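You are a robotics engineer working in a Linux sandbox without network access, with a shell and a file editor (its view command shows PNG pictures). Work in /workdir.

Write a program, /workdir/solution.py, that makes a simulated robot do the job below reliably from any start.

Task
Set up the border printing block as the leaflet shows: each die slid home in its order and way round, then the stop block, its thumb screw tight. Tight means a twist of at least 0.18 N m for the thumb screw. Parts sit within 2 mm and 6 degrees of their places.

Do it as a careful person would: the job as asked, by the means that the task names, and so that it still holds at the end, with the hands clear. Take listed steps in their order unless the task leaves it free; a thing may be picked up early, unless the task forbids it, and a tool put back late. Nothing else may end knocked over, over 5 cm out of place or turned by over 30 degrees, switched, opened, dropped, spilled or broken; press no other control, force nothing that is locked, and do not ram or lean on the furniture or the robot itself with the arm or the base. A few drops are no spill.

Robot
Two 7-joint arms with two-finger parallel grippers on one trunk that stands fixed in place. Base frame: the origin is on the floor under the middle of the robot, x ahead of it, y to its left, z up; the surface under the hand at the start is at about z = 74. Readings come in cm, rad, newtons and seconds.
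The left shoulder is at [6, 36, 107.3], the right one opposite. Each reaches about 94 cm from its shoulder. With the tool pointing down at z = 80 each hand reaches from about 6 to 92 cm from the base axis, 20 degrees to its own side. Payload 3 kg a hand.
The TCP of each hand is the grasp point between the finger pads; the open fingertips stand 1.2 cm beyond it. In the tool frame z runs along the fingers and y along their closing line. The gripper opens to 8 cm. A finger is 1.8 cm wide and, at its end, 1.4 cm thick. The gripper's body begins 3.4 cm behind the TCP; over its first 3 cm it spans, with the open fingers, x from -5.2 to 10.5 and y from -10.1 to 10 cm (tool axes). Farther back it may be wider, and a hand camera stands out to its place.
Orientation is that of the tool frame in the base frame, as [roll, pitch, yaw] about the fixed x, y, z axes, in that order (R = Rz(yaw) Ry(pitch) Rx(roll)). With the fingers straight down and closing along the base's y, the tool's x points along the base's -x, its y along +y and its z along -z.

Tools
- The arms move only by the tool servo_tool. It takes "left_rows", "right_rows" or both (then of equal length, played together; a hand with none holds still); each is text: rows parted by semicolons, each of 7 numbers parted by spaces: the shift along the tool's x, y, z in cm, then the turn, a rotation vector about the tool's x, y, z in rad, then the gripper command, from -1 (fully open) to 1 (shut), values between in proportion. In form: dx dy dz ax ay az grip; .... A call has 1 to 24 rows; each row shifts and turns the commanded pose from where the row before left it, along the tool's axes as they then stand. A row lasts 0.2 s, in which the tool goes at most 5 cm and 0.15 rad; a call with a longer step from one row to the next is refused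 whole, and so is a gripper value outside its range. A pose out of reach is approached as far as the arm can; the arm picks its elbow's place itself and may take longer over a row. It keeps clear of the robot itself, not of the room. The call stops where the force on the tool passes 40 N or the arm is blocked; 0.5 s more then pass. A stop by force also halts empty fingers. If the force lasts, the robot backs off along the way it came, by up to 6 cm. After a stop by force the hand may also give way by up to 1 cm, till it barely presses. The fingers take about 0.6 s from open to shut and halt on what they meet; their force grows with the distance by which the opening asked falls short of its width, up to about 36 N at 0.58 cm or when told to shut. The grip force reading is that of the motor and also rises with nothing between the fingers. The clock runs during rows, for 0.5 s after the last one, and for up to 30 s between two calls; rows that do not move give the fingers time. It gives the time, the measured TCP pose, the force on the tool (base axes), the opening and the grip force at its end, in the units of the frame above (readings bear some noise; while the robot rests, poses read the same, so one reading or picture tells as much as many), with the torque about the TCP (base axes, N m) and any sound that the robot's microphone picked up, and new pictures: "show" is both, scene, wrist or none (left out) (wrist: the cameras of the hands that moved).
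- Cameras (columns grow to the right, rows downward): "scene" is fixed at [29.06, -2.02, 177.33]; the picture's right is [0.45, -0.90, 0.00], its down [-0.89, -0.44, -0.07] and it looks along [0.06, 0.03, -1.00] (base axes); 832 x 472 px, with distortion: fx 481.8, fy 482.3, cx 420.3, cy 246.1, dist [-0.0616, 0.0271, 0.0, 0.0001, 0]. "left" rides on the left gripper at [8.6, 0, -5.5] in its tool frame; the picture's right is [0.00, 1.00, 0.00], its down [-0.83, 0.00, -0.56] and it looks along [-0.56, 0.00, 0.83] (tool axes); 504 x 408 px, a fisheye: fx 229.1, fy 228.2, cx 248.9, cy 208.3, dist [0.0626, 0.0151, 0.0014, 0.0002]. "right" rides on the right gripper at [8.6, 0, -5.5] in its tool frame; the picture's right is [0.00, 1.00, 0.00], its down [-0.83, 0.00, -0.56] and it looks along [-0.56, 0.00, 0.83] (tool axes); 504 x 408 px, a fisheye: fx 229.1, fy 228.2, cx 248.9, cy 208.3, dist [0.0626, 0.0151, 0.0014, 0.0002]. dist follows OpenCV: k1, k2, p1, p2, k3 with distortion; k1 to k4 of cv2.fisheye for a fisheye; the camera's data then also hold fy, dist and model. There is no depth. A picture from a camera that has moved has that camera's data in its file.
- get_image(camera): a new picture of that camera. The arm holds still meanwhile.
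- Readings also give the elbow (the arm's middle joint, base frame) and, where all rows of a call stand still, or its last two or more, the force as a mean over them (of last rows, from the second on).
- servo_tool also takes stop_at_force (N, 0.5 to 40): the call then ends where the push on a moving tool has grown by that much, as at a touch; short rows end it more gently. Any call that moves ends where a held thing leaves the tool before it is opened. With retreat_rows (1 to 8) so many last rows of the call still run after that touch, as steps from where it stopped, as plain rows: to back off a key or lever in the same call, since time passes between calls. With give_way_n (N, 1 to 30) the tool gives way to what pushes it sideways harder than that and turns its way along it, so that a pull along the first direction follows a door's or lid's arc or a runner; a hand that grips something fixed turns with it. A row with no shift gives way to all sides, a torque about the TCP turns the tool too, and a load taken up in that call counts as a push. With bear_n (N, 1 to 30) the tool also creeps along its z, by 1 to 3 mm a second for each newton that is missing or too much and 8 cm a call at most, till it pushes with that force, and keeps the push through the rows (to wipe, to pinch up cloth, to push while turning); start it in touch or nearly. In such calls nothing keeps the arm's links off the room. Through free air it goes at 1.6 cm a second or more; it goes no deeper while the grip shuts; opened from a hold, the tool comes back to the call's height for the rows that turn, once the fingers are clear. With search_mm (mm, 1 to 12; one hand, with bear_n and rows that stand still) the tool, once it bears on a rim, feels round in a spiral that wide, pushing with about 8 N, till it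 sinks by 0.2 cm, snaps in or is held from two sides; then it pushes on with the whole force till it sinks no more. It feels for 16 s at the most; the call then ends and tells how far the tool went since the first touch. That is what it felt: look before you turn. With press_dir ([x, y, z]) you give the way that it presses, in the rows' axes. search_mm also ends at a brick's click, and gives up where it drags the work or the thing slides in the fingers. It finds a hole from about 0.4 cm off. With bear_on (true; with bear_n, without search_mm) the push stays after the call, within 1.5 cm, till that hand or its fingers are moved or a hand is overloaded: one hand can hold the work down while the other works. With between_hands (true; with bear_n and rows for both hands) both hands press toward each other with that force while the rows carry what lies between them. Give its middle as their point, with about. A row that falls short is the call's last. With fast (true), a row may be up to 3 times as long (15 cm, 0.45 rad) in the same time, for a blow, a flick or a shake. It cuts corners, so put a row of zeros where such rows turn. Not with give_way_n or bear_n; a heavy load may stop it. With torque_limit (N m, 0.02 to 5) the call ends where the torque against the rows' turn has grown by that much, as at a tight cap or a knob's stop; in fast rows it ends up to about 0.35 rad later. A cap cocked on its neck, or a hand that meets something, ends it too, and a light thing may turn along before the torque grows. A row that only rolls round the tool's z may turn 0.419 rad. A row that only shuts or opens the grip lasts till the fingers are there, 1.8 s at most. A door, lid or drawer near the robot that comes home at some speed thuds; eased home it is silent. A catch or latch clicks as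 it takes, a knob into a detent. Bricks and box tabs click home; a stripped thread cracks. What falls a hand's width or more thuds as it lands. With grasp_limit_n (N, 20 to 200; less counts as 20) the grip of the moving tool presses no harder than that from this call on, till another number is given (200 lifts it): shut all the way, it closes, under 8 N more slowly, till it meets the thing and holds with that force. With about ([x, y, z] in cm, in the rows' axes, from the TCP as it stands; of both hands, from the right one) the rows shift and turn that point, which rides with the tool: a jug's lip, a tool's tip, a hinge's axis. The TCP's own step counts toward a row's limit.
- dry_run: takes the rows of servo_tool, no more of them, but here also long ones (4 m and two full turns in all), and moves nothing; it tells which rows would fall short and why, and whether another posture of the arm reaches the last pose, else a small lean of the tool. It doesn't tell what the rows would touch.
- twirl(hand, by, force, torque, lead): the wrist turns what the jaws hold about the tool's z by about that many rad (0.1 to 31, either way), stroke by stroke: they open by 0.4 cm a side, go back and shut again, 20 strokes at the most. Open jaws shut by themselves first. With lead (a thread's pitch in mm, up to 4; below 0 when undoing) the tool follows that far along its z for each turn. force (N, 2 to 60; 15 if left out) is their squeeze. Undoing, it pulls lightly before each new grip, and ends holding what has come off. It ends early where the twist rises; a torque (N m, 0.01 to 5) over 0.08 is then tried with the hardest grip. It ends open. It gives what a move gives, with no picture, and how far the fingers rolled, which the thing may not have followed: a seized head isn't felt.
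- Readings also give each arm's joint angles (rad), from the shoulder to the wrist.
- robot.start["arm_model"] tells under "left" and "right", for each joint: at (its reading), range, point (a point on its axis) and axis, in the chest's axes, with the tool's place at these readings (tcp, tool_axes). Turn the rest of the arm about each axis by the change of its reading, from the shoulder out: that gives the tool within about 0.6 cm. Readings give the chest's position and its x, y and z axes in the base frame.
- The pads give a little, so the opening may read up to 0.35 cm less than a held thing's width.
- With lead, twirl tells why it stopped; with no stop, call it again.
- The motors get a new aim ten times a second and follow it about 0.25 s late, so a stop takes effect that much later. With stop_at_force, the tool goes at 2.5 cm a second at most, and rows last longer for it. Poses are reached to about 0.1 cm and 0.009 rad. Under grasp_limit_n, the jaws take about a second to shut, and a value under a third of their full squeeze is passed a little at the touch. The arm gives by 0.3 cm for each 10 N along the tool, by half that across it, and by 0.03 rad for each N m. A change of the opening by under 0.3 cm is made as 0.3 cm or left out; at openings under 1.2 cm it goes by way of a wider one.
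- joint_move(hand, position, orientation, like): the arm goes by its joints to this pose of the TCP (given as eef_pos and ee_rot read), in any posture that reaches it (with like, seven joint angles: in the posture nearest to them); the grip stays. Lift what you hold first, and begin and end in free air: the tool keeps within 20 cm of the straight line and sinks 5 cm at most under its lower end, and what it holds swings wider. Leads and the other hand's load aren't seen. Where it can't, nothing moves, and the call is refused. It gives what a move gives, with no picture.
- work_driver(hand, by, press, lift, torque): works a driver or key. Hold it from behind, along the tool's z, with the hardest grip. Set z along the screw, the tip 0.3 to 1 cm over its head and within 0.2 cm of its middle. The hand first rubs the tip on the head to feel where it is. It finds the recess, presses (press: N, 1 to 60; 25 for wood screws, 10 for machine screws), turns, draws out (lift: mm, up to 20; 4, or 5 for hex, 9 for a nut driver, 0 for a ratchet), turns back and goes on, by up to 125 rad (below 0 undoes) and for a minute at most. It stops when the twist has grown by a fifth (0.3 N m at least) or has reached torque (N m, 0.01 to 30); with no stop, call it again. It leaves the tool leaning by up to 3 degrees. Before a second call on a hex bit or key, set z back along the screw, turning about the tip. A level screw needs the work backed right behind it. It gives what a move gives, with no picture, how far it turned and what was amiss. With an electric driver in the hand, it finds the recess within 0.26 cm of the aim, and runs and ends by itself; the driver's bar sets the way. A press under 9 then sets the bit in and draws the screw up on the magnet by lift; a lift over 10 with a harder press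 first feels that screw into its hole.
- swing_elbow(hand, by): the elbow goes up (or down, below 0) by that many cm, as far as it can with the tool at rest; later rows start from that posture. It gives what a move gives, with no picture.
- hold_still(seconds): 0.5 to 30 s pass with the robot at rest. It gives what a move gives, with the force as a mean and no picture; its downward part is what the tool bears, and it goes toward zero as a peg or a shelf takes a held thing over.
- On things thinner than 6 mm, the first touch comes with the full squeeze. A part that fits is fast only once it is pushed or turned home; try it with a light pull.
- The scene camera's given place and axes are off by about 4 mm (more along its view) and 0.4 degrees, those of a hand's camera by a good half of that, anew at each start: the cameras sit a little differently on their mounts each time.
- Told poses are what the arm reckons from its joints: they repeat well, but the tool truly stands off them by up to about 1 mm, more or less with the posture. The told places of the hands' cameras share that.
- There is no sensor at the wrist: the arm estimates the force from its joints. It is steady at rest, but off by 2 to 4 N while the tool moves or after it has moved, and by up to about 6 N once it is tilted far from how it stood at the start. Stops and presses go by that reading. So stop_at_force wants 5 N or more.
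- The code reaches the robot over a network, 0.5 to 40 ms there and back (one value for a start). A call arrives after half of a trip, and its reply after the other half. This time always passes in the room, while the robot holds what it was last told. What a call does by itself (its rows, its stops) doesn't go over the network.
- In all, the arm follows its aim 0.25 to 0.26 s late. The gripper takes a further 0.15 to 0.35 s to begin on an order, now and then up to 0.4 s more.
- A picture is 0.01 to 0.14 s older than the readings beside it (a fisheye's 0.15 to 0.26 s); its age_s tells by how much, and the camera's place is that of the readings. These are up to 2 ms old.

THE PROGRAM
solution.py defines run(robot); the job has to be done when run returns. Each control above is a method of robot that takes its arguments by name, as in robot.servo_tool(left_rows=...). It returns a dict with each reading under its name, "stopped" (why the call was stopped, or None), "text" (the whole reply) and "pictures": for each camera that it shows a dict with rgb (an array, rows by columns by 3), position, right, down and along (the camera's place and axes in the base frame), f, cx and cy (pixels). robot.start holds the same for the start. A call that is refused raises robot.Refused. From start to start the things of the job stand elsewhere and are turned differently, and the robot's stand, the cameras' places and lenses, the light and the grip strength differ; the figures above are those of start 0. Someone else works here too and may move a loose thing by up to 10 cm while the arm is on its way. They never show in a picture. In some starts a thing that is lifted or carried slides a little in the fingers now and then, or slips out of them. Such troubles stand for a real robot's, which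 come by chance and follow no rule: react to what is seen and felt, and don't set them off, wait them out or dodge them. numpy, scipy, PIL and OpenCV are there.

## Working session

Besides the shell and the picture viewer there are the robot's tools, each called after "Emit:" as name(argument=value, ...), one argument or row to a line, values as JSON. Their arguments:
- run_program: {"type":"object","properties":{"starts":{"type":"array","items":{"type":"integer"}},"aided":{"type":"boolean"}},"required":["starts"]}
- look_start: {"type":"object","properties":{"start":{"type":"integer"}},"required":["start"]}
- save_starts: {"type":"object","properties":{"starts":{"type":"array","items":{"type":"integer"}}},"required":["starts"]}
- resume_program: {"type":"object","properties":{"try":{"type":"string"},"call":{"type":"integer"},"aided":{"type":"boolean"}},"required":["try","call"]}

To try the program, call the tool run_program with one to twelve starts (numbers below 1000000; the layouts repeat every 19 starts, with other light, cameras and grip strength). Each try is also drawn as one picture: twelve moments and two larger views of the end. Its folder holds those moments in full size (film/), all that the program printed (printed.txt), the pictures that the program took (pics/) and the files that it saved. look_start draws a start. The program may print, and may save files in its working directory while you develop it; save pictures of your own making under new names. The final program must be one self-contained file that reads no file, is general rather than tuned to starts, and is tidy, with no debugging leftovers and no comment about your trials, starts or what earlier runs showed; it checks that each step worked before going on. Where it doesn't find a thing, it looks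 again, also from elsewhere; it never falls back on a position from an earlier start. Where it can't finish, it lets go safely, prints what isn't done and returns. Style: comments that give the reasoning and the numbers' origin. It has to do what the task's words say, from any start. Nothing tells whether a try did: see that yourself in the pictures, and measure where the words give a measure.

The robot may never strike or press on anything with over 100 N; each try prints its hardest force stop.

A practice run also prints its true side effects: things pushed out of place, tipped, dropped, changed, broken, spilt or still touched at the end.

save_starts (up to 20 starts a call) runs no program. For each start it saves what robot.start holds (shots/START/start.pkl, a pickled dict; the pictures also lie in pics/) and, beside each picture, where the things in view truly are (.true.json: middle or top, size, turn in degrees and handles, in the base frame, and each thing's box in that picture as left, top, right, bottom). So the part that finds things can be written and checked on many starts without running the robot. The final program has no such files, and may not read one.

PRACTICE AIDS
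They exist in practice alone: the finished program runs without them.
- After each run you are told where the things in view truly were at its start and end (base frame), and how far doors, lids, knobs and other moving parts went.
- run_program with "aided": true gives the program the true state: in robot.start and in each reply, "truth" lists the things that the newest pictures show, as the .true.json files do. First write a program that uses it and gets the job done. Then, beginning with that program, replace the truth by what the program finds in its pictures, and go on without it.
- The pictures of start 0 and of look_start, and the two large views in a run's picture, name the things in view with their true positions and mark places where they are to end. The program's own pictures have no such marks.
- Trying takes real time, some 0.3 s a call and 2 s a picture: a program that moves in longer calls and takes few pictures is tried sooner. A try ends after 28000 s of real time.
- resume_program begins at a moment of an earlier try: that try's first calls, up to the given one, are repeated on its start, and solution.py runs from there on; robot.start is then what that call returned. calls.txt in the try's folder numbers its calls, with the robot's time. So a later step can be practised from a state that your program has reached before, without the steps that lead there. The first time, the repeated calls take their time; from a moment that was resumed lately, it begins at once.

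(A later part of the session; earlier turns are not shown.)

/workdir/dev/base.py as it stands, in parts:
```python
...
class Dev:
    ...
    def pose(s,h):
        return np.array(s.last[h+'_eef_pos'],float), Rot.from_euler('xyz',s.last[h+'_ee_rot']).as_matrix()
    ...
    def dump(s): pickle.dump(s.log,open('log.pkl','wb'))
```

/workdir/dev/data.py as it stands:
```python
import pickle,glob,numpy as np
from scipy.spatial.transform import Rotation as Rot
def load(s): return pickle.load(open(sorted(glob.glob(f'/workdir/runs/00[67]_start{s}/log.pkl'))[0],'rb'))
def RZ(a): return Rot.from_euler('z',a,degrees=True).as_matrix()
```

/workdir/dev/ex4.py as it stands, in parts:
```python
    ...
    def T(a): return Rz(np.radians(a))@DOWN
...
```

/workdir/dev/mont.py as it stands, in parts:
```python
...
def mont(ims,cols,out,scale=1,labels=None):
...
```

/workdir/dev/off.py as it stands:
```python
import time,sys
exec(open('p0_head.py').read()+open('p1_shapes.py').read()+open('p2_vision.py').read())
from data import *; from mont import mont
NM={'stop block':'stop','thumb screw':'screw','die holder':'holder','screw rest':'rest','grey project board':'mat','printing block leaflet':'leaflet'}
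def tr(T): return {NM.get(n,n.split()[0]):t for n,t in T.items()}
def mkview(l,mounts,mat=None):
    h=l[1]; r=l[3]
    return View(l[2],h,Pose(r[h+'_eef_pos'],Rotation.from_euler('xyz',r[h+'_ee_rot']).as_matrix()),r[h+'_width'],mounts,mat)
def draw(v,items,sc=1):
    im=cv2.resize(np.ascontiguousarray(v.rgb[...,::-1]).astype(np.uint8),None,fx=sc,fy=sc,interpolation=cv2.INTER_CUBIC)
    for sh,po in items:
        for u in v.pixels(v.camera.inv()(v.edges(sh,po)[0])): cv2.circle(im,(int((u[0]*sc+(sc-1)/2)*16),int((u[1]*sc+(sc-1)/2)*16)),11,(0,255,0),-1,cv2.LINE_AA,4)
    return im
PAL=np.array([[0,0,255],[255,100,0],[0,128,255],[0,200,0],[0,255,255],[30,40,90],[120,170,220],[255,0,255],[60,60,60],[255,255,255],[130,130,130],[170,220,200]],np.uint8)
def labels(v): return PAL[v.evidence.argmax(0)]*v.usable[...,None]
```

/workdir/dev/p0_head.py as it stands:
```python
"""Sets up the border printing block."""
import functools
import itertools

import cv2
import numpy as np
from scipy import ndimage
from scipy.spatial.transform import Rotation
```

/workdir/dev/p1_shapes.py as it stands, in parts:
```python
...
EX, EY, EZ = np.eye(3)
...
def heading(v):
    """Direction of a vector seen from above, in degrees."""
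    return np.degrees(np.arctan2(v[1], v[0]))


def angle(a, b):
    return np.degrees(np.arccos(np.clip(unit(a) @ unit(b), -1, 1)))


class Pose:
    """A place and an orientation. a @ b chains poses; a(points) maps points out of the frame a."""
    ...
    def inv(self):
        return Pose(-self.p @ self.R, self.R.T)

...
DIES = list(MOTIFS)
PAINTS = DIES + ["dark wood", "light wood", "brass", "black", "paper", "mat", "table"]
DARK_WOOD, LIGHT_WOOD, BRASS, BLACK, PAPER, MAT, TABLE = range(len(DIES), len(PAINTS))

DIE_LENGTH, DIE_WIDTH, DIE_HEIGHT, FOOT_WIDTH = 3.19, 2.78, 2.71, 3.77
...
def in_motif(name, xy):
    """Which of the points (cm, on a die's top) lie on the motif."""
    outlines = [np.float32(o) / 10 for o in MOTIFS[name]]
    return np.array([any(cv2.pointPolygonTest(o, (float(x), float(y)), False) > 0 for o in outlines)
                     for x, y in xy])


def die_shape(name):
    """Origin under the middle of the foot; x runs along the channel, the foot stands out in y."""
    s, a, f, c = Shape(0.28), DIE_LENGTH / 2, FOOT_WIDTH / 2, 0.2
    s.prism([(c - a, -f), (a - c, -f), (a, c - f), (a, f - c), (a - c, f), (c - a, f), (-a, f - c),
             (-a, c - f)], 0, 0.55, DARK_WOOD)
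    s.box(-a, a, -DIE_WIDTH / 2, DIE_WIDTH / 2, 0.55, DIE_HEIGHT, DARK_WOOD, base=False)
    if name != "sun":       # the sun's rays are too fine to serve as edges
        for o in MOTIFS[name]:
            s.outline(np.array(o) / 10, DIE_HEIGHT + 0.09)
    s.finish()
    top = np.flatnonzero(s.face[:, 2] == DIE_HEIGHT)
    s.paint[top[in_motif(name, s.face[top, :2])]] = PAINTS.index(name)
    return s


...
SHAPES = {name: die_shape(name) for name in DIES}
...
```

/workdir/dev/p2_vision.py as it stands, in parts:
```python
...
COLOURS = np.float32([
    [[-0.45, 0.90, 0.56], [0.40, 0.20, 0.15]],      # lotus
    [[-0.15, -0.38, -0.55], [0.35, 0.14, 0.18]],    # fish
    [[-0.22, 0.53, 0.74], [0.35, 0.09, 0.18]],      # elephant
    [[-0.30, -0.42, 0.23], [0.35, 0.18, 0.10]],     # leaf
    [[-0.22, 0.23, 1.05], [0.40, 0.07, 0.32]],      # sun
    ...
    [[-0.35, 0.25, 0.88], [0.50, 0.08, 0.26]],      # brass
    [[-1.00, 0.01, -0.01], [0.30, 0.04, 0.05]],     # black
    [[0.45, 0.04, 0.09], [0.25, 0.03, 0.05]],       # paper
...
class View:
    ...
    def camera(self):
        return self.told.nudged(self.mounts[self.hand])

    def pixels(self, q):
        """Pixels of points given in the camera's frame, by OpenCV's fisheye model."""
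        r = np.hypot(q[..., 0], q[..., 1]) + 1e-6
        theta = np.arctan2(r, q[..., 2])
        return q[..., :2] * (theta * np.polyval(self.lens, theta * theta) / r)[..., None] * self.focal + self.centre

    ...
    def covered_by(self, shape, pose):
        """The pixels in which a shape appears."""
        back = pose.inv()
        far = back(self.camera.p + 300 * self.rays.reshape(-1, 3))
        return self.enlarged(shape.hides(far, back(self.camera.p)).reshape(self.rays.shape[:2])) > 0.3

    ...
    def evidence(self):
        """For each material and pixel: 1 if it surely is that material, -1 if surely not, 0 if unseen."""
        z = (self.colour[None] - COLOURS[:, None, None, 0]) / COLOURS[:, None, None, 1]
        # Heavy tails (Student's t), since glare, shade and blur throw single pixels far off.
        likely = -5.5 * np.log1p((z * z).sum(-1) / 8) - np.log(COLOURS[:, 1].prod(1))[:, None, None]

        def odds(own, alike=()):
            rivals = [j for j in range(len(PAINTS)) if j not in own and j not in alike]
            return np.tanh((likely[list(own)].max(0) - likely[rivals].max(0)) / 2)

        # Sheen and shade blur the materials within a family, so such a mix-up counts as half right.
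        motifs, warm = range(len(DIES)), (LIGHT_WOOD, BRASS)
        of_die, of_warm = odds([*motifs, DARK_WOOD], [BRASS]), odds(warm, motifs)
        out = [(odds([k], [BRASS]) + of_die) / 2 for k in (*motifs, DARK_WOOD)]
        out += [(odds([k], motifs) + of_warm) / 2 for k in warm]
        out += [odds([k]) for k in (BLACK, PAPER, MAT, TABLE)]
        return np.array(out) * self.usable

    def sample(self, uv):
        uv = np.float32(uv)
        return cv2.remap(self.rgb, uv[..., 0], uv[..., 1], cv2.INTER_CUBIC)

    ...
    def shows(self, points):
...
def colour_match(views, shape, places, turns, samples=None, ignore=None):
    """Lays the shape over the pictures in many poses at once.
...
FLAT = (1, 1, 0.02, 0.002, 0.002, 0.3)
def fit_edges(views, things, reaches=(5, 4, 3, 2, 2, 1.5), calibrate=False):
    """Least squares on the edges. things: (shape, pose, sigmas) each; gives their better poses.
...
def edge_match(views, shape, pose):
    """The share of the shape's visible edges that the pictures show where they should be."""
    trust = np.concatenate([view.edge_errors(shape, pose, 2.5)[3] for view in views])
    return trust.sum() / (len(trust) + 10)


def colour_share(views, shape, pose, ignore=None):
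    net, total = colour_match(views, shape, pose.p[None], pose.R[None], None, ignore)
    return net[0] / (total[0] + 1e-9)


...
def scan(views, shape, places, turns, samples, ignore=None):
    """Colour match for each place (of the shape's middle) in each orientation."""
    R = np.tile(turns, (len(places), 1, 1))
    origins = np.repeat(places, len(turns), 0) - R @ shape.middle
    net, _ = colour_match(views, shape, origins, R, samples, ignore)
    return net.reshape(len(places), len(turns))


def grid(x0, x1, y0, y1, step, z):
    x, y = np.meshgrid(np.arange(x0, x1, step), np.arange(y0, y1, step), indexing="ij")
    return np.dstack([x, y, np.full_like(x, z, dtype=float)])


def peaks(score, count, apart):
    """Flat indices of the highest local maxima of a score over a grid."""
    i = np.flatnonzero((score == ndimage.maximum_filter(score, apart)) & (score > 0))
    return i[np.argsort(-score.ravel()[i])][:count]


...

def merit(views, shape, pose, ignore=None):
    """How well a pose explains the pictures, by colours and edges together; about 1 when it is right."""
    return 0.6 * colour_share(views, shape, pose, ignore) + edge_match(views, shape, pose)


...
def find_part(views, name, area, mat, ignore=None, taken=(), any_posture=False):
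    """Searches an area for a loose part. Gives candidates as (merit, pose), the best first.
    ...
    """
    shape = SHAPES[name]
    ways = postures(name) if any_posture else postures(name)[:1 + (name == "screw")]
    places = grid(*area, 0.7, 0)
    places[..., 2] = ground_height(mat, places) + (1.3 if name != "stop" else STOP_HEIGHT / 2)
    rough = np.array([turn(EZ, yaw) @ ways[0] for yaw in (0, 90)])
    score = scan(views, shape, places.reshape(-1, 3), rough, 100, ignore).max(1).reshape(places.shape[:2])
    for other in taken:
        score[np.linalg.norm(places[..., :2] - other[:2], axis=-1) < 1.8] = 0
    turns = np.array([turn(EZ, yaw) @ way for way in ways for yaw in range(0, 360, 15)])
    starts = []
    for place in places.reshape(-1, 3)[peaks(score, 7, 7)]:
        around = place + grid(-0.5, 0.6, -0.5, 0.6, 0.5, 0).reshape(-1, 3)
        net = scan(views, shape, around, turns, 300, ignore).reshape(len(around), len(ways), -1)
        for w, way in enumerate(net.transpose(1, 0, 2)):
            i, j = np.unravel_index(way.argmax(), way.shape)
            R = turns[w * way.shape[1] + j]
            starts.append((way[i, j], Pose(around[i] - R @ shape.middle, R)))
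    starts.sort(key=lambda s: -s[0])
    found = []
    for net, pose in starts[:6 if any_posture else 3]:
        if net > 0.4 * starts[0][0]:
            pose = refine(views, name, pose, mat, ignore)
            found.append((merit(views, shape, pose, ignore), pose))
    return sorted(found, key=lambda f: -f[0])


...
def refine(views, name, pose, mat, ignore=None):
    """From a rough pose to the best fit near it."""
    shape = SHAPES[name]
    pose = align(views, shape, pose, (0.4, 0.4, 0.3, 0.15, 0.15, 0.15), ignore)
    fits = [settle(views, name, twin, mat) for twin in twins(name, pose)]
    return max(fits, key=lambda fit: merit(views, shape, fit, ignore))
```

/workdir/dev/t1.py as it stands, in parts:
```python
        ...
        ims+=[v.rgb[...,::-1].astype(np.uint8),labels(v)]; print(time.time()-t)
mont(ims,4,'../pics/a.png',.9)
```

```bash
cd /workdir/dev; cat > t3.py <<'E'
from off import *
BIG={b[0]:[Pose(*x) for x in b[1:]] for b in pickle.load(open('big.pkl','rb'))}
def err(n,p,t):
    c=p(SHAPES[n].middle); tilt=angle(p.R[:,2],EZ)
    yaw=heading(p.R[:,0]) if n!='screw' else heading(p.R[:,2])
    e=(yaw-t['yaw']+180)%360-180
    if n=='sun': e=(e+90)%180-90
    return c-t['centre'],e,tilt-t['tilt']
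def one(s):
    L=load(s); T=tr(L[0][4]); T={**tr(L[7][4]),**T}; M={'left':np.zeros(6),'right':np.zeros(6)}; t0=time.time(); out=[]
    mat,lf,ho=BIG[s]; V=[mkview(l,M,mat) for l in L[:8]]
    ign={v:v.covered_by(SHAPES['leaflet'],lf)|v.covered_by(SHAPES['holder'],ho) for v in V}
    area=(mat.p[0]-21,mat.p[0]+25,mat.p[1]-44,mat.p[1]+44); res={}
    for n in DIES+['stop','screw']:
        f=find_part(V,n,area,mat,ign); res[n]=(f[0][1].p,f[0][1].R)
        d,e,tl=err(n,f[0][1],T[n])
        oth=[m for m,p in f[1:] if np.linalg.norm(p.p-f[0][1].p)>2]
        bad=np.abs(d).max()>.6 or (abs(e)>10 and n!='screw') or (abs(tl)>10 and T[n]['tilt']<100)
        out.append('%s %.2f/%.2f'%(n[:3],f[0][0],max(oth+[0]))+(' [%s %.0f %.0f(%d)]'%(d.round(1).tolist(),e,tl,T[n]['tilt']) if bad else ' y%.0f'%e if n=='screw' else ''))
    print(s,' '.join(out),'t %.0f'%(time.time()-t0),flush=True)
    return s,res
if __name__=='__main__':
    from multiprocessing import Pool
    pickle.dump(dict(Pool(2).map(one,range(19,38))),open('parts.pkl','wb'))
E
OMP_NUM_THREADS=1 python t3.py
```

```text
19 lot 0.69/0.50 fis 0.66/0.57 ele 0.63/0.58 lea 0.60/0.57 sun 0.60/0.59 sto 0.83/0.00 scr 0.68/0.52 y174 t 35
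22 lot 0.72/0.52 fis 0.60/0.54 [[8.8, -45.6, 0.1] -22 -22(22)] ele 0.60/0.59 [[-6.1, -10.1, -0.0] -79 0(0)] lea 0.53/0.48 [[19.2, -13.0, -0.4] 57 0(0)] sun 0.60/0.60 [[-19.3, -32.4, -0.1] -42 0(0)] sto 0.81/0.00 scr 0.57/0.31 [[-2.2, -9.5, 0.6] 0 -27(90)] t 38
20 lot 0.59/0.45 fis 0.57/0.48 ele 0.56/0.49 lea 0.56/0.47 sun 0.48/0.46 [[-21.4, -21.1, 0.1] -21 -20(20)] sto 0.79/0.00 scr 0.50/0.21 y-179 t 39
23 lot 0.58/0.54 fis 0.66/0.55 ele 0.55/0.54 lea 0.56/0.56 [[16.1, -1.1, -0.0] -169 0(0)] sun 0.66/0.51 sto 0.79/0.00 scr 0.60/0.00 [[30.2, 11.9, 0.6] 118 -44(90)] t 37
24 lot 0.56/0.45 fis 0.49/0.46 ele 0.54/0.43 lea 0.54/0.45 sun 0.50/0.47 sto 0.71/0.00 scr 0.56/0.42 [[18.7, 9.0, 0.9] -53 -39(90)] t 37
21 lot 0.65/0.59 fis 0.60/0.58 [[-1.9, -10.4, 0.0] -77 0(0)] ele 0.66/0.59 lea 0.66/0.57 sun 0.63/0.58 [[27.0, -30.7, -0.0] 55 0(0)] sto 0.83/0.00 scr 0.68/0.59 y179 t 38
28 lot 0.52/0.36 fis 0.43/0.41 [[6.9, -26.1, 0.5] -138 3(0)] ele 0.45/0.43 lea 0.44/0.44 [[7.8, -5.0, 0.5] -173 5(0)] sun 0.52/0.44 sto 0.73/0.00 scr 0.56/0.27 [[-7.9, 5.2, 0.9] 145 -41(90)] t 37
25 lot 0.71/0.58 fis 0.75/0.60 ele 0.62/0.59 [[17.3, 34.4, -0.3] -58 0(0)] lea 0.62/0.59 sun 0.61/0.60 [[10.2, -41.3, -0.5] 55 1(0)] sto 0.78/0.00 scr 0.72/0.00 y89 t 37
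26 lot 0.57/0.49 fis 0.58/0.50 ele 0.57/0.50 lea 0.55/0.48 sun 0.55/0.50 sto 0.71/0.00 scr 0.54/0.00 [[20.5, -6.0, 0.5] 142 -41(90)] t 32
29 lot 0.62/0.51 [[16.0, 26.5, -0.5] -102 21(0)] fis 0.62/0.48 [[33.5, -15.4, -0.5] 174 21(0)] ele 0.62/0.53 [[17.0, 19.4, -0.5] -143 20(0)] lea 0.62/0.56 [[1.5, -20.8, -0.6] -106 22(0)] sun 0.70/0.50 sto 0.75/0.00 scr 0.43/0.38 [[8.8, -7.1, 0.1] -161 -33(90)] t 35
27 lot 0.69/0.64 [[12.7, 57.7, -0.0] -33 0(0)] fis 0.70/0.60 [[23.2, 29.1, -0.0] 77 0(0)] ele 0.68/0.55 [[18.9, 59.8, -0.0] -6 0(0)] lea 0.79/0.66 [[0.1, -0.4, -0.0] -179 0(0)] sun 0.73/0.73 [[-2.9, 32.8, -0.1] -32 0(0)] sto 0.71/0.00 scr 0.21/0.00 [[-25.7, -20.1, 0.2] 108 75(90)] t 38
30 lot 0.68/0.55 fis 0.77/0.57 ele 0.61/0.58 [[0.2, -0.1, -0.3] -179 2(0)] lea 0.68/0.58 sun 0.60/0.57 [[6.7, 7.8, -0.1] -34 0(0)] sto 0.81/0.00 scr 0.54/0.39 [[8.4, 4.2, 0.6] -40 -29(90)] t 40
31 lot 0.69/0.54 fis 0.60/0.56 [[29.6, -8.9, -0.6] 15 2(0)] ele 0.61/0.60 lea 0.61/0.58 [[18.7, -1.8, -0.6] 155 1(0)] sun 0.68/0.58 [[0.3, -0.4, -0.7] -0 1(0)] sto 0.77/0.00 scr 0.59/0.55 [[-1.7, -24.0, 0.8] 110 -35(90)] t 36
34 lot 0.55/0.50 fis 0.51/0.50 [[8.8, -27.0, -0.0] -123 0(0)] ele 0.62/0.44 lea 0.50/0.43 [[13.9, -17.7, -0.0] -173 0(0)] sun 0.52/0.43 [[15.9, -29.2, -0.1] -17 0(0)] sto 0.91/0.00 scr 0.46/0.41 [[1.8, -1.1, -0.2] 1 2(90)] t 32
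35 lot 0.61/0.59 fis 0.60/0.52 [[16.5, -8.3, 0.0] -162 0(0)] ele 0.59/0.53 [[12.6, 23.4, 0.0] -36 0(0)] lea 0.60/0.52 [[23.1, -10.0, 0.0] 127 0(0)] sun 0.70/0.53 sto 0.71/0.00 scr 0.58/0.54 y-180 t 35
32 lot 0.63/0.53 fis 0.72/0.54 ele 0.63/0.54 lea 0.59/0.54 sun 0.63/0.53 sto 0.72/0.00 scr 0.85/0.00 y131 t 37
36 lot 0.82/0.63 fis 0.66/0.66 [[1.1, -53.7, 0.3] -138 1(0)] ele 0.76/0.66 lea 0.66/0.65 [[10.3, -37.1, 0.0] -11 0(0)] sun 0.68/0.67 [[14.3, -43.2, -0.0] -54 0(0)] sto 0.82/0.00 scr 0.64/0.00 y-179 t 37
33 lot 0.63/0.44 fis 0.55/0.51 ele 0.52/0.51 lea 0.50/0.44 [[4.9, -41.4, 0.0] -94 0(0)] sun 0.52/0.51 [[-24.0, -36.1, -0.0] 77 0(0)] sto 0.66/0.00 scr 0.49/0.37 [[29.7, 1.4, 0.7] 36 7(90)] t 37
37 lot 0.63/0.62 fis 0.69/0.62 ele 0.58/0.57 lea 0.61/0.57 sun 0.70/0.58 sto 0.69/0.00 scr 0.40/0.00 [[0.0, -1.3, -0.0] -54 0(90)] t 36
```

```bash
cd /workdir/dev; python - <<'E'
s=open('p2_vision.py').read()
s=s.replace('''def merit(views, shape, pose, ignore=None):
    """How well a pose explains the pictures, by colours and edges together; about 1 when it is right."""
    return 0.6 * colour_share(views, shape, pose, ignore) + edge_match(views, shape, pose)
''','''TOP_GRID = grid(-1.45, 1.5, -1.25, 1.3, 0.1, DIE_HEIGHT + 0.07).reshape(-1, 3)
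MOTIF_MASKS = {name: in_motif(name, TOP_GRID[:, :2]) for name in DIES}


def motif_correlation(name, colours, seen=slice(None)):
    """Correlation, in shape and hue, of colours sampled on TOP_GRID with the motif on dark wood."""
    weights = (0.5, 1, 1)       # lightness varies most with the light
    expected = MOTIF_MASKS[name][seen, None] * (COLOURS[DIES.index(name), 0] - COLOURS[DARK_WOOD, 0])
    a, b = ((c - c.mean(0)) * weights for c in (colours[seen], expected))
    return (a * b).sum() / np.sqrt(((a * a).sum() + 0.005 * len(a)) * (b * b).sum() + 1e-9)


def motif_match(views, name, pose):
    """How clearly a die's top shows this motif this way round; nearer pictures count for more."""
    points, total, weight = pose(TOP_GRID), 0, 1e-9
    for view in views:
        to_eye = view.camera.p - points.mean(0)
        seen = view.shows(points)
        if seen.mean() > 0.5 and angle(to_eye, pose.R[:, 2]) < 75:
            w = seen.mean() * (to_eye @ pose.R[:, 2]) / np.linalg.norm(to_eye) ** 3
            total, weight = total + w * motif_correlation(name, view.colours_at(points), seen), weight + w
    return total / weight


def merit(views, name, pose, ignore=None):
    """How well a pose explains the pictures, by colours, edges and, for a die, the motif."""
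    value = 0.6 * colour_share(views, SHAPES[name], pose, ignore) + edge_match(views, SHAPES[name], pose)
    return value + (0.5 * motif_match(views, name, pose) if name in DIES else 0)
''')
s=s.replace("merit(views, shape, pose, ignore), pose","merit(views, name, pose, ignore), pose").replace("merit(views, shape, fit, ignore)","merit(views, name, fit, ignore)")
s=s.replace('''    def sample(self, uv):''','''    def colours_at(self, points):
        uv = np.float32(self.pixels(self.camera.inv()(points)))
        return cv2.remap(self.colour, uv[None, :, 0], uv[None, :, 1], cv2.INTER_LINEAR)[0]

    def sample(self, uv):''')
open('p2_vision.py','w').write(s)
E
cat > t3.py <<'E'
from off import *
BIG={b[0]:[Pose(*x) for x in b[1:]] for b in pickle.load(open('big.pkl','rb'))}
def err(n,p,t):
    c=p(SHAPES[n].middle); tilt=angle(p.R[:,2],EZ)
    yaw=heading(p.R[:,0]) if n!='screw' else heading(p.R[:,2])
    e=(yaw-t['yaw']+180)%360-180
    if n=='sun': e=(e+90)%180-90
    return c-t['centre'],e,tilt-t['tilt']
def one(s):
    L=load(s); T=tr(L[0][4]); T={**tr(L[7][4]),**T}; M={'left':np.zeros(6),'right':np.zeros(6)}; t0=time.time(); out=[]
    mat,lf,ho=BIG[s]; V=[mkview(l,M,mat) for l in L[:8]]
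    ign={v:v.covered_by(SHAPES['leaflet'],lf)|v.covered_by(SHAPES['holder'],ho) for v in V}
    area=(mat.p[0]-21,mat.p[0]+25,mat.p[1]-44,mat.p[1]+44); res={}
    for n in DIES+['stop','screw']:
        f=find_part(V,n,area,mat,ign); res[n]=(f[0][1].p,f[0][1].R)
        d,e,tl=err(n,f[0][1],T[n])
        oth=[m for m,p in f[1:] if np.linalg.norm(p.p-f[0][1].p)>2]
        bad=np.abs(d).max()>.7 or (abs(e)>10 and n!='screw') or (abs(tl)>10 and T[n]['tilt']<100)
        out.append('%s %.2f/%.2f'%(n[:3],f[0][0],max(oth+[0]))+(' m%.2f'%motif_match(V,n,f[0][1]) if n in DIES else '')+(' [%s %.0f %.0f(%d)]'%(d.round(1).tolist(),e,tl,T[n]['tilt']) if bad else ' y%.0f'%e if n=='screw' else ''))
        for v in V: ign[v]|=cv2.dilate(np.uint8(v.covered_by(SHAPES[n],f[0][1])),np.ones((5,5)))>0
    print(s,' '.join(out),'t %.0f'%(time.time()-t0),flush=True)
    return s,res
if __name__=='__main__':
    from multiprocessing import Pool
    pickle.dump(dict(Pool(2).map(one,range(19,38))),open('parts.pkl','wb'))
E
OMP_NUM_THREADS=1 python t3.py
```

```text
19 lot 1.00/0.71 m0.62 fis 1.08/0.66 m0.83 ele 0.97/0.44 m0.66 lea 0.99/0.00 m0.78 sun 0.95/0.00 m0.72 sto 0.83/0.00 scr 0.68/0.00 y174 t 26
22 lot 1.01/0.68 m0.57 fis 0.78/0.41 m0.62 ele 0.87/0.69 m0.57 lea 0.82/0.57 m0.70 sun 0.91/0.00 m0.63 sto 0.81/0.00 scr 0.31/0.00 [[-0.5, -2.4, -0.0] -5 0(90)] t 33
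20 lot 0.86/0.64 m0.54 fis 0.92/0.59 m0.71 ele 0.85/0.00 m0.58 lea 0.94/0.57 m0.76 sun 0.84/0.00 m0.47 sto 0.79/0.00 scr 0.50/0.00 y-179 t 28
23 lot 0.86/0.63 m0.57 fis 1.06/0.39 m0.81 ele 0.84/0.71 m0.58 lea 0.95/0.59 m0.78 sun 0.99/0.00 m0.67 sto 0.79/0.00 scr 0.31/0.00 [[-1.9, -0.7, -0.0] -4 0(90)] t 32
21 lot 0.93/0.73 m0.55 fis 0.96/0.77 m0.60 ele 0.93/0.53 m0.53 lea 0.94/0.00 m0.56 sun 1.00/0.00 m0.69 sto 0.83/0.00 scr 0.68/0.00 y179 t 32
24 lot 0.86/0.64 m0.60 fis 0.88/0.61 m0.77 ele 0.84/0.40 m0.59 lea 0.89/0.00 m0.71 sun 0.79/0.00 m0.57 sto 0.71/0.00 scr 0.42/0.00 y179 t 34
25 lot 0.99/0.41 m0.56 fis 1.14/0.32 m0.77 ele 0.85/0.45 m0.57 lea 1.01/0.00 m0.77 sun 1.05/0.00 m0.70 sto 0.78/0.00 scr 0.72/0.00 y89 t 33
31 lot 0.98/0.61 m0.57 fis 0.50/0.00 m-0.19 [[29.6, -8.9, -0.6] 15 2(0)] ele 0.91/0.42 m0.59 lea 0.94/0.00 m0.73 sun 0.27/0.00 m-0.18 [[-29.4, 8.3, -0.3] 74 10(0)] sto 0.77/0.00 scr 0.55/0.00 [[-0.1, -1.2, 0.0] 5 67(90)] t 30
26 lot 0.86/0.65 m0.58 fis 0.95/0.65 m0.74 ele 0.83/0.41 m0.52 lea 0.89/0.52 m0.67 sun 0.82/0.00 m0.54 sto 0.71/0.00 scr -0.31/0.00 [[10.9, 4.0, 0.0] -167 -0(90)] t 36
27 lot 0.85/0.69 m0.45 fis 0.98/0.90 m0.76 ele 0.79/0.78 m0.29 [[21.6, 26.7, -0.0] 25 0(0)] lea 1.14/0.39 m0.70 sun 0.69/0.00 m0.38 [[-21.8, -27.2, -0.7] 63 14(0)] sto 0.71/0.00 scr -0.08/0.00 [[-6.8, 3.6, 0.0] -27 0(90)] t 33
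32 lot 0.91/0.71 m0.56 fis 1.10/0.38 m0.76 ele 0.90/0.71 m0.54 lea 0.96/0.56 m0.73 sun 0.97/0.00 m0.68 sto 0.72/0.00 scr 0.85/0.00 y131 t 37
33 lot 0.93/0.58 m0.59 fis 0.88/0.27 m0.67 ele 0.80/0.56 m0.56 lea 0.66/0.45 m0.64 sun 0.76/0.00 m0.50 sto 0.66/0.00 scr 0.37/0.00 [[-2.3, -0.9, -0.0] 5 0(90)] t 30
37 lot 0.93/0.70 m0.58 fis 1.06/0.48 m0.75 ele 0.89/0.78 m0.60 lea 0.98/0.67 m0.75 sun 1.02/0.00 m0.65 sto 0.69/0.00 scr 0.40/0.00 [[0.0, -1.3, -0.0] -54 0(90)] t 25multiprocessing.pool.RemoteTraceback: 
"""
Traceback (most recent call last):
  File "/workdir/dev/t3.py", line 15, in one
    f=find_part(V,n,area,mat,ign); res[n]=(f[0][1].p,f[0][1].R)
                                           ~^^^
IndexError: list index out of range
"""

The above exception was the direct cause of the following exception:

Traceback (most recent call last):
  File "/workdir/dev/t3.py", line 25, in <module>
    pickle.dump(dict(Pool(2).map(one,range(19,38))),open('parts.pkl','wb'))
                     ~~~~~~~~~~~^^^^^^^^^^^^^^^^^^
IndexError: list index out of range
```

```bash
cd /workdir/dev; cat > t4.py <<'E'
from off import *
BIG={b[0]:[Pose(*x) for x in b[1:]] for b in pickle.load(open('big.pkl','rb'))}
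ims=[]
for s,n in [(int(a.split(':')[0]),a.split(':')[1]) for a in sys.argv[1:]]:
    L=load(s); T=tr(L[0][4]); T={**tr(L[7][4]),**T}; M={'left':np.zeros(6),'right':np.zeros(6)}
    mat,lf,ho=BIG[s]; c=np.array(T[n]['centre']); V=[mkview(l,M,mat) for l in L[:8]]
    V=sorted([v for v in V if v.shows(c[None])[0]],key=lambda v:np.linalg.norm(v.camera.p-c))[:3]
    V+=[mkview(l,M,mat) for l in L if l[0][:3] in('far','nea') and NM.get(l[0].split(' ',1)[1],l[0].split()[1])==n]
    row=[]
    for v in V:
        u=v.pixels(v.camera.inv()(c)); r=int(229*2.8/np.linalg.norm(v.camera.p-c))
        f=lambda im:cv2.resize(cv2.getRectSubPix(im,(2*r,2*r),tuple(u)),(130,130),interpolation=cv2.INTER_NEAREST)
        k=BRASS if n=='screw' else LIGHT_WOOD if n=='stop' else DIES.index(n)
        row+=[f(v.rgb[...,::-1].astype(np.uint8)),f(cv2.cvtColor(np.uint8(v.evidence[k]*127+128),cv2.COLOR_GRAY2BGR))]
    ims+=row+[row[0]*0]*(10-len(row))
mont(ims,10,'../pics/a.png')
E
OMP_NUM_THREADS=1 python t4.py 26:screw 27:screw 22:screw 31:screw 37:screw 31:fish 27:elephant
```

```text
(no output)
```

View /workdir/pics/a.png

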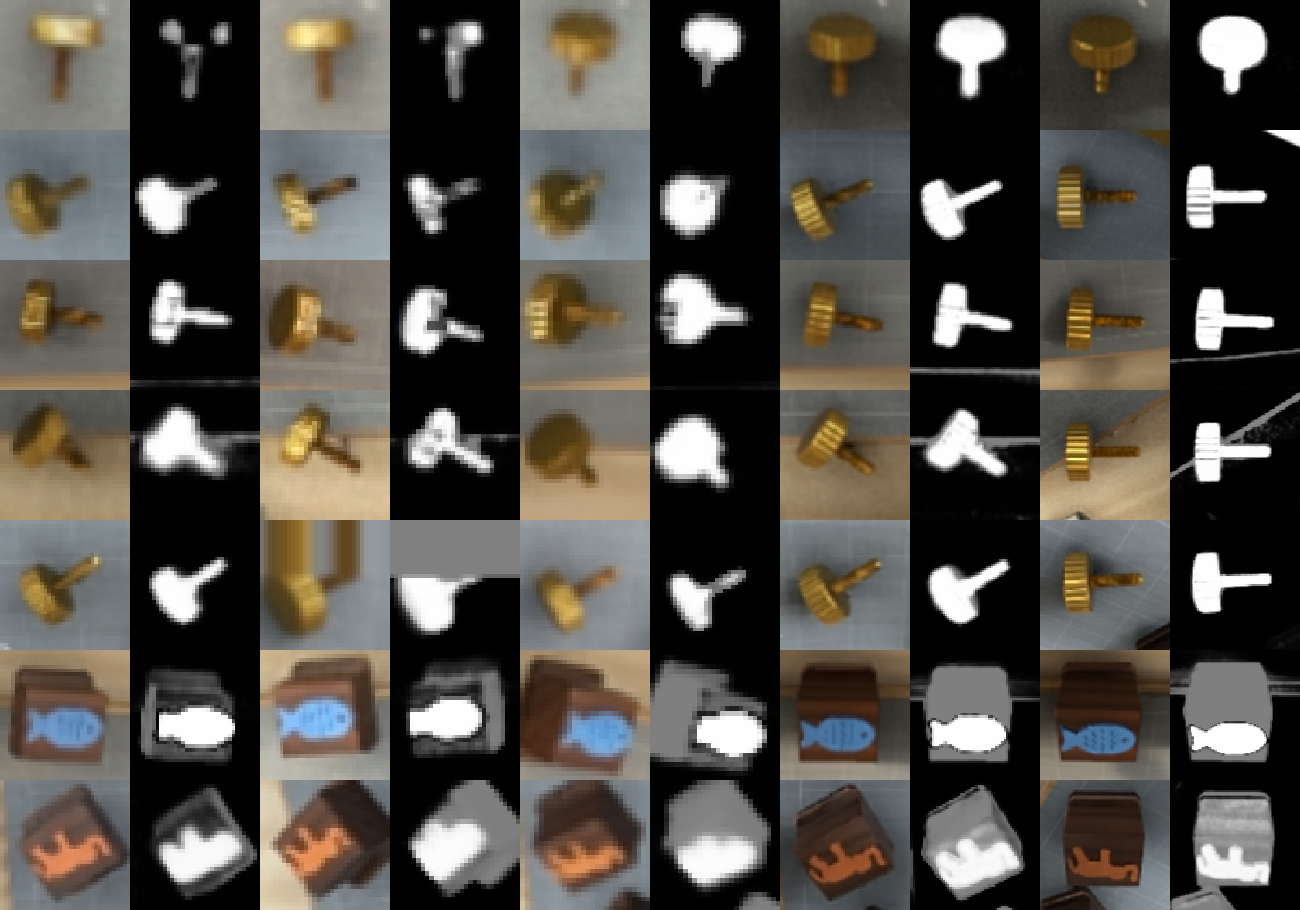

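```bash
cd /workdir/dev; python - <<'E'
s=open('p1_shapes.py').read()
s=s.replace('''    s.paint[top[in_motif(name, s.face[top, :2])]] = PAINTS.index(name)
''','''    motif = top[in_motif(name, s.face[top, :2])]
    s.paint[motif] = PAINTS.index(name)
    s.area[motif] *= 3      # it alone tells the dies apart, so it weighs more
''')
s=s.replace('"brass", "black"','"brass", "glare", "black"').replace("BRASS, BLACK, PAPER","BRASS, GLARE, BLACK, PAPER")
open('p1_shapes.py','w').write(s)
s=open('p2_vision.py').read()
s=s.replace('''    [[-1.00, 0.01, -0.01], [0.30, 0.04, 0.05]],     # black''','''    [[0.35, 0.13, 0.55], [0.20, 0.06, 0.14]],       # glare on brass
    [[-1.00, 0.01, -0.01], [0.30, 0.04, 0.05]],     # black''')
a=s.index("        motifs, warm = range"); b=s.index("        return np.array(out) * self.usable")
s=s[:a]+'''        motifs, brass = range(len(DIES)), (BRASS, GLARE)
        of_die, of_warm = odds([*motifs, DARK_WOOD], brass), odds([LIGHT_WOOD, *brass], motifs)
        out = [(odds([k], brass) + of_die) / 2 for k in (*motifs, DARK_WOOD)]
        out += [(odds(own, motifs) + of_warm) / 2 for own in ([LIGHT_WOOD], brass, brass)]
        out += [odds([k]) for k in (BLACK, PAPER, MAT, TABLE)]
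'''+s[b:]
s=s.replace('''    """Colour match for each place (of the shape's middle) in each orientation."""''','''    """Colour match, -1 to 1, for each place (of the shape's middle) in each orientation."""''')
s=s.replace('''    net, _ = colour_match(views, shape, origins, R, samples, ignore)
    return net.reshape(len(places), len(turns))''','''    net, total = colour_match(views, shape, origins, R, samples, ignore)
    doubt = 0.15 * total.max() + 1e-9       # a place that is hardly seen earns no credit
    return ((net - 0.5 * doubt) / (total + doubt)).reshape(len(places), len(turns))''')
s=s.replace("& (score > 0))","& (score > -0.45))")
s=s.replace("np.linalg.norm(places[..., :2] - other[:2], axis=-1) < 1.8] = 0","np.linalg.norm(places[..., :2] - other[:2], axis=-1) < 1.8] = -1")
s=s.replace('''    for net, pose in starts[:6 if any_posture else 3]:
        if net > 0.4 * starts[0][0]:''','''    for share, pose in starts[:6 if any_posture else 3]:
        if share > starts[0][0] - 0.3:''')
open('p2_vision.py','w').write(s)
s=open('t3.py').read()
s=s.replace("V=[mkview(l,M,mat) for l in L[:8]]\n","""V=[mkview(l,M,mat) for l in L[:8]]
    C=V+[mkview(l,M,mat) for l in L[8:] if np.linalg.norm(l[2]['position']-ho.p)<25]
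    ho=fit_edges(C,[(SHAPES['holder'],ho,FLAT)],calibrate=True)[0]
""").replace("    return s,res","    return s,(res,M,(ho.p,ho.R))").replace("res[n]=(f[0][1].p,f[0][1].R)","\n        if not f: out.append(n+' NONE'); continue\n        res[n]=(f[0][1].p,f[0][1].R)").replace("(' m%.2f'%motif_match(V,n,f[0][1]) if n in DIES else '')+","").replace("' y%.0f'%e if n=='screw' else ","")
open('t3.py','w').write(s)
E
OMP_NUM_THREADS=1 python t3.py
```

```text
19 lot 1.09/0.00 fis 1.20/0.27 ele 1.06/0.00 lea 1.11/0.50 sun 1.01/0.00 sto 0.85/0.00 scr 0.75/0.00 t 25
22 lot 1.14/0.00 fis 1.30/0.45 ele 1.11/0.81 lea 1.24/0.66 sun 1.16/0.00 sto 0.84/0.00 scr 0.51/0.00 [[-0.5, -2.1, -0.0] -5 0(90)] t 34
20 lot 1.02/0.00 fis 1.12/0.45 ele 1.02/0.72 lea 1.07/0.62 sun 0.97/0.00 sto 0.84/0.00 scr 0.59/0.18 t 29
23 lot 1.00/0.00 fis 1.18/0.37 ele 0.97/0.70 lea 1.07/0.58 sun 1.09/0.00 sto 0.83/0.00 scr 0.56/0.37 [[18.6, -1.9, 0.3] 170 90(90)] t 30
21 lot 1.19/0.00 fis 1.23/0.79 ele 1.17/0.58 lea 1.18/0.00 sun 1.12/0.00 sto 0.93/0.00 scr 0.63/0.00 [[1.6, 0.8, -0.1] -42 -16(90)] t 29
24 lot 1.06/0.00 fis 1.14/0.62 ele 1.08/0.43 lea 1.09/0.53 sun 1.00/0.00 sto 0.81/0.00 scr 0.61/0.00 t 30
25 lot 1.15/0.00 fis 1.25/0.00 ele 1.12/0.00 lea 1.18/0.61 sun 1.11/0.00 sto 0.85/0.00 scr 0.85/0.00 t 27
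28 lot 1.15/0.00 fis 1.23/0.36 ele 1.12/0.00 lea 1.09/0.58 [[0.0, -0.0, 0.1] -179 0(0)] sun 1.09/0.00 sto 0.91/0.00 scr 0.71/0.00 t 29
26 lot 0.90/0.62 fis 1.05/0.35 ele 0.92/0.61 lea 1.03/0.55 sun 0.95/0.00 sto 0.68/0.00 scr 0.08/0.00 [[-0.8, -0.3, 0.1] 58 52(90)] t 32
29 lot 1.09/0.71 fis 1.16/0.79 ele 1.12/0.81 lea 1.24/0.69 sun 1.13/0.00 sto 0.92/0.00 scr 0.72/0.00 t 24
27 lot 1.16/0.00 fis 1.26/0.92 ele 1.15/0.83 lea 1.28/0.78 sun 1.16/0.00 sto 0.92/0.00 scr 0.45/0.00 [[0.9, -2.1, -0.0] 1 0(90)] t 29
30 lot 1.21/0.00 fis 1.28/0.80 ele 1.16/0.60 lea 1.29/0.00 sun 1.12/0.00 sto 0.92/0.00 scr 0.60/0.00 [[1.3, -1.8, -0.2] -1 1(90)] t 25
31 lot 1.17/0.00 fis 1.25/0.53 ele 1.09/0.84 lea 1.25/0.72 sun 1.18/0.00 sto 0.87/0.00 scr 0.61/0.00 [[-1.0, -1.2, 0.2] -17 30(90)] t 24
34 lot 1.10/0.73 fis 1.18/0.33 ele 1.13/0.00 lea 1.03/0.34 sun 0.82/0.00 sto 0.92/0.00 scr 0.51/0.00 [[1.9, -1.0, -0.0] 0 0(90)] t 26
32 lot 1.14/0.76 fis 1.21/0.40 ele 1.12/0.00 lea 1.19/0.60 sun 1.11/0.00 sto 0.80/0.00 scr 1.01/0.00 t 30
35 lot 1.10/0.65 fis 1.17/0.67 ele 1.01/0.79 lea 1.16/0.67 sun 1.16/0.00 sto 0.87/0.00 scr 0.46/0.00 [[0.1, -1.0, 0.7] -42 73(90)] t 29
33 lot 1.11/0.00 fis 1.18/0.35 ele 1.04/0.71 lea 1.05/0.59 sun 1.06/0.00 sto 0.79/0.00 scr 0.55/0.00 [[-2.0, -0.7, -0.0] 2 0(90)] t 25
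36 lot 1.20/0.00 fis 1.24/0.48 ele 1.14/0.00 lea 1.15/0.57 sun 1.06/0.00 sto 0.92/0.00 scr 0.48/0.00 [[0.9, -0.9, -0.1] -60 -31(90)] t 24
37 lot 1.13/0.00 fis 1.23/0.47 ele 1.05/0.79 lea 1.18/0.68 sun 1.12/0.00 sto 0.85/0.52 scr 0.43/0.00 [[0.1, -1.4, -0.2] -55 -19(90)] t 23
```

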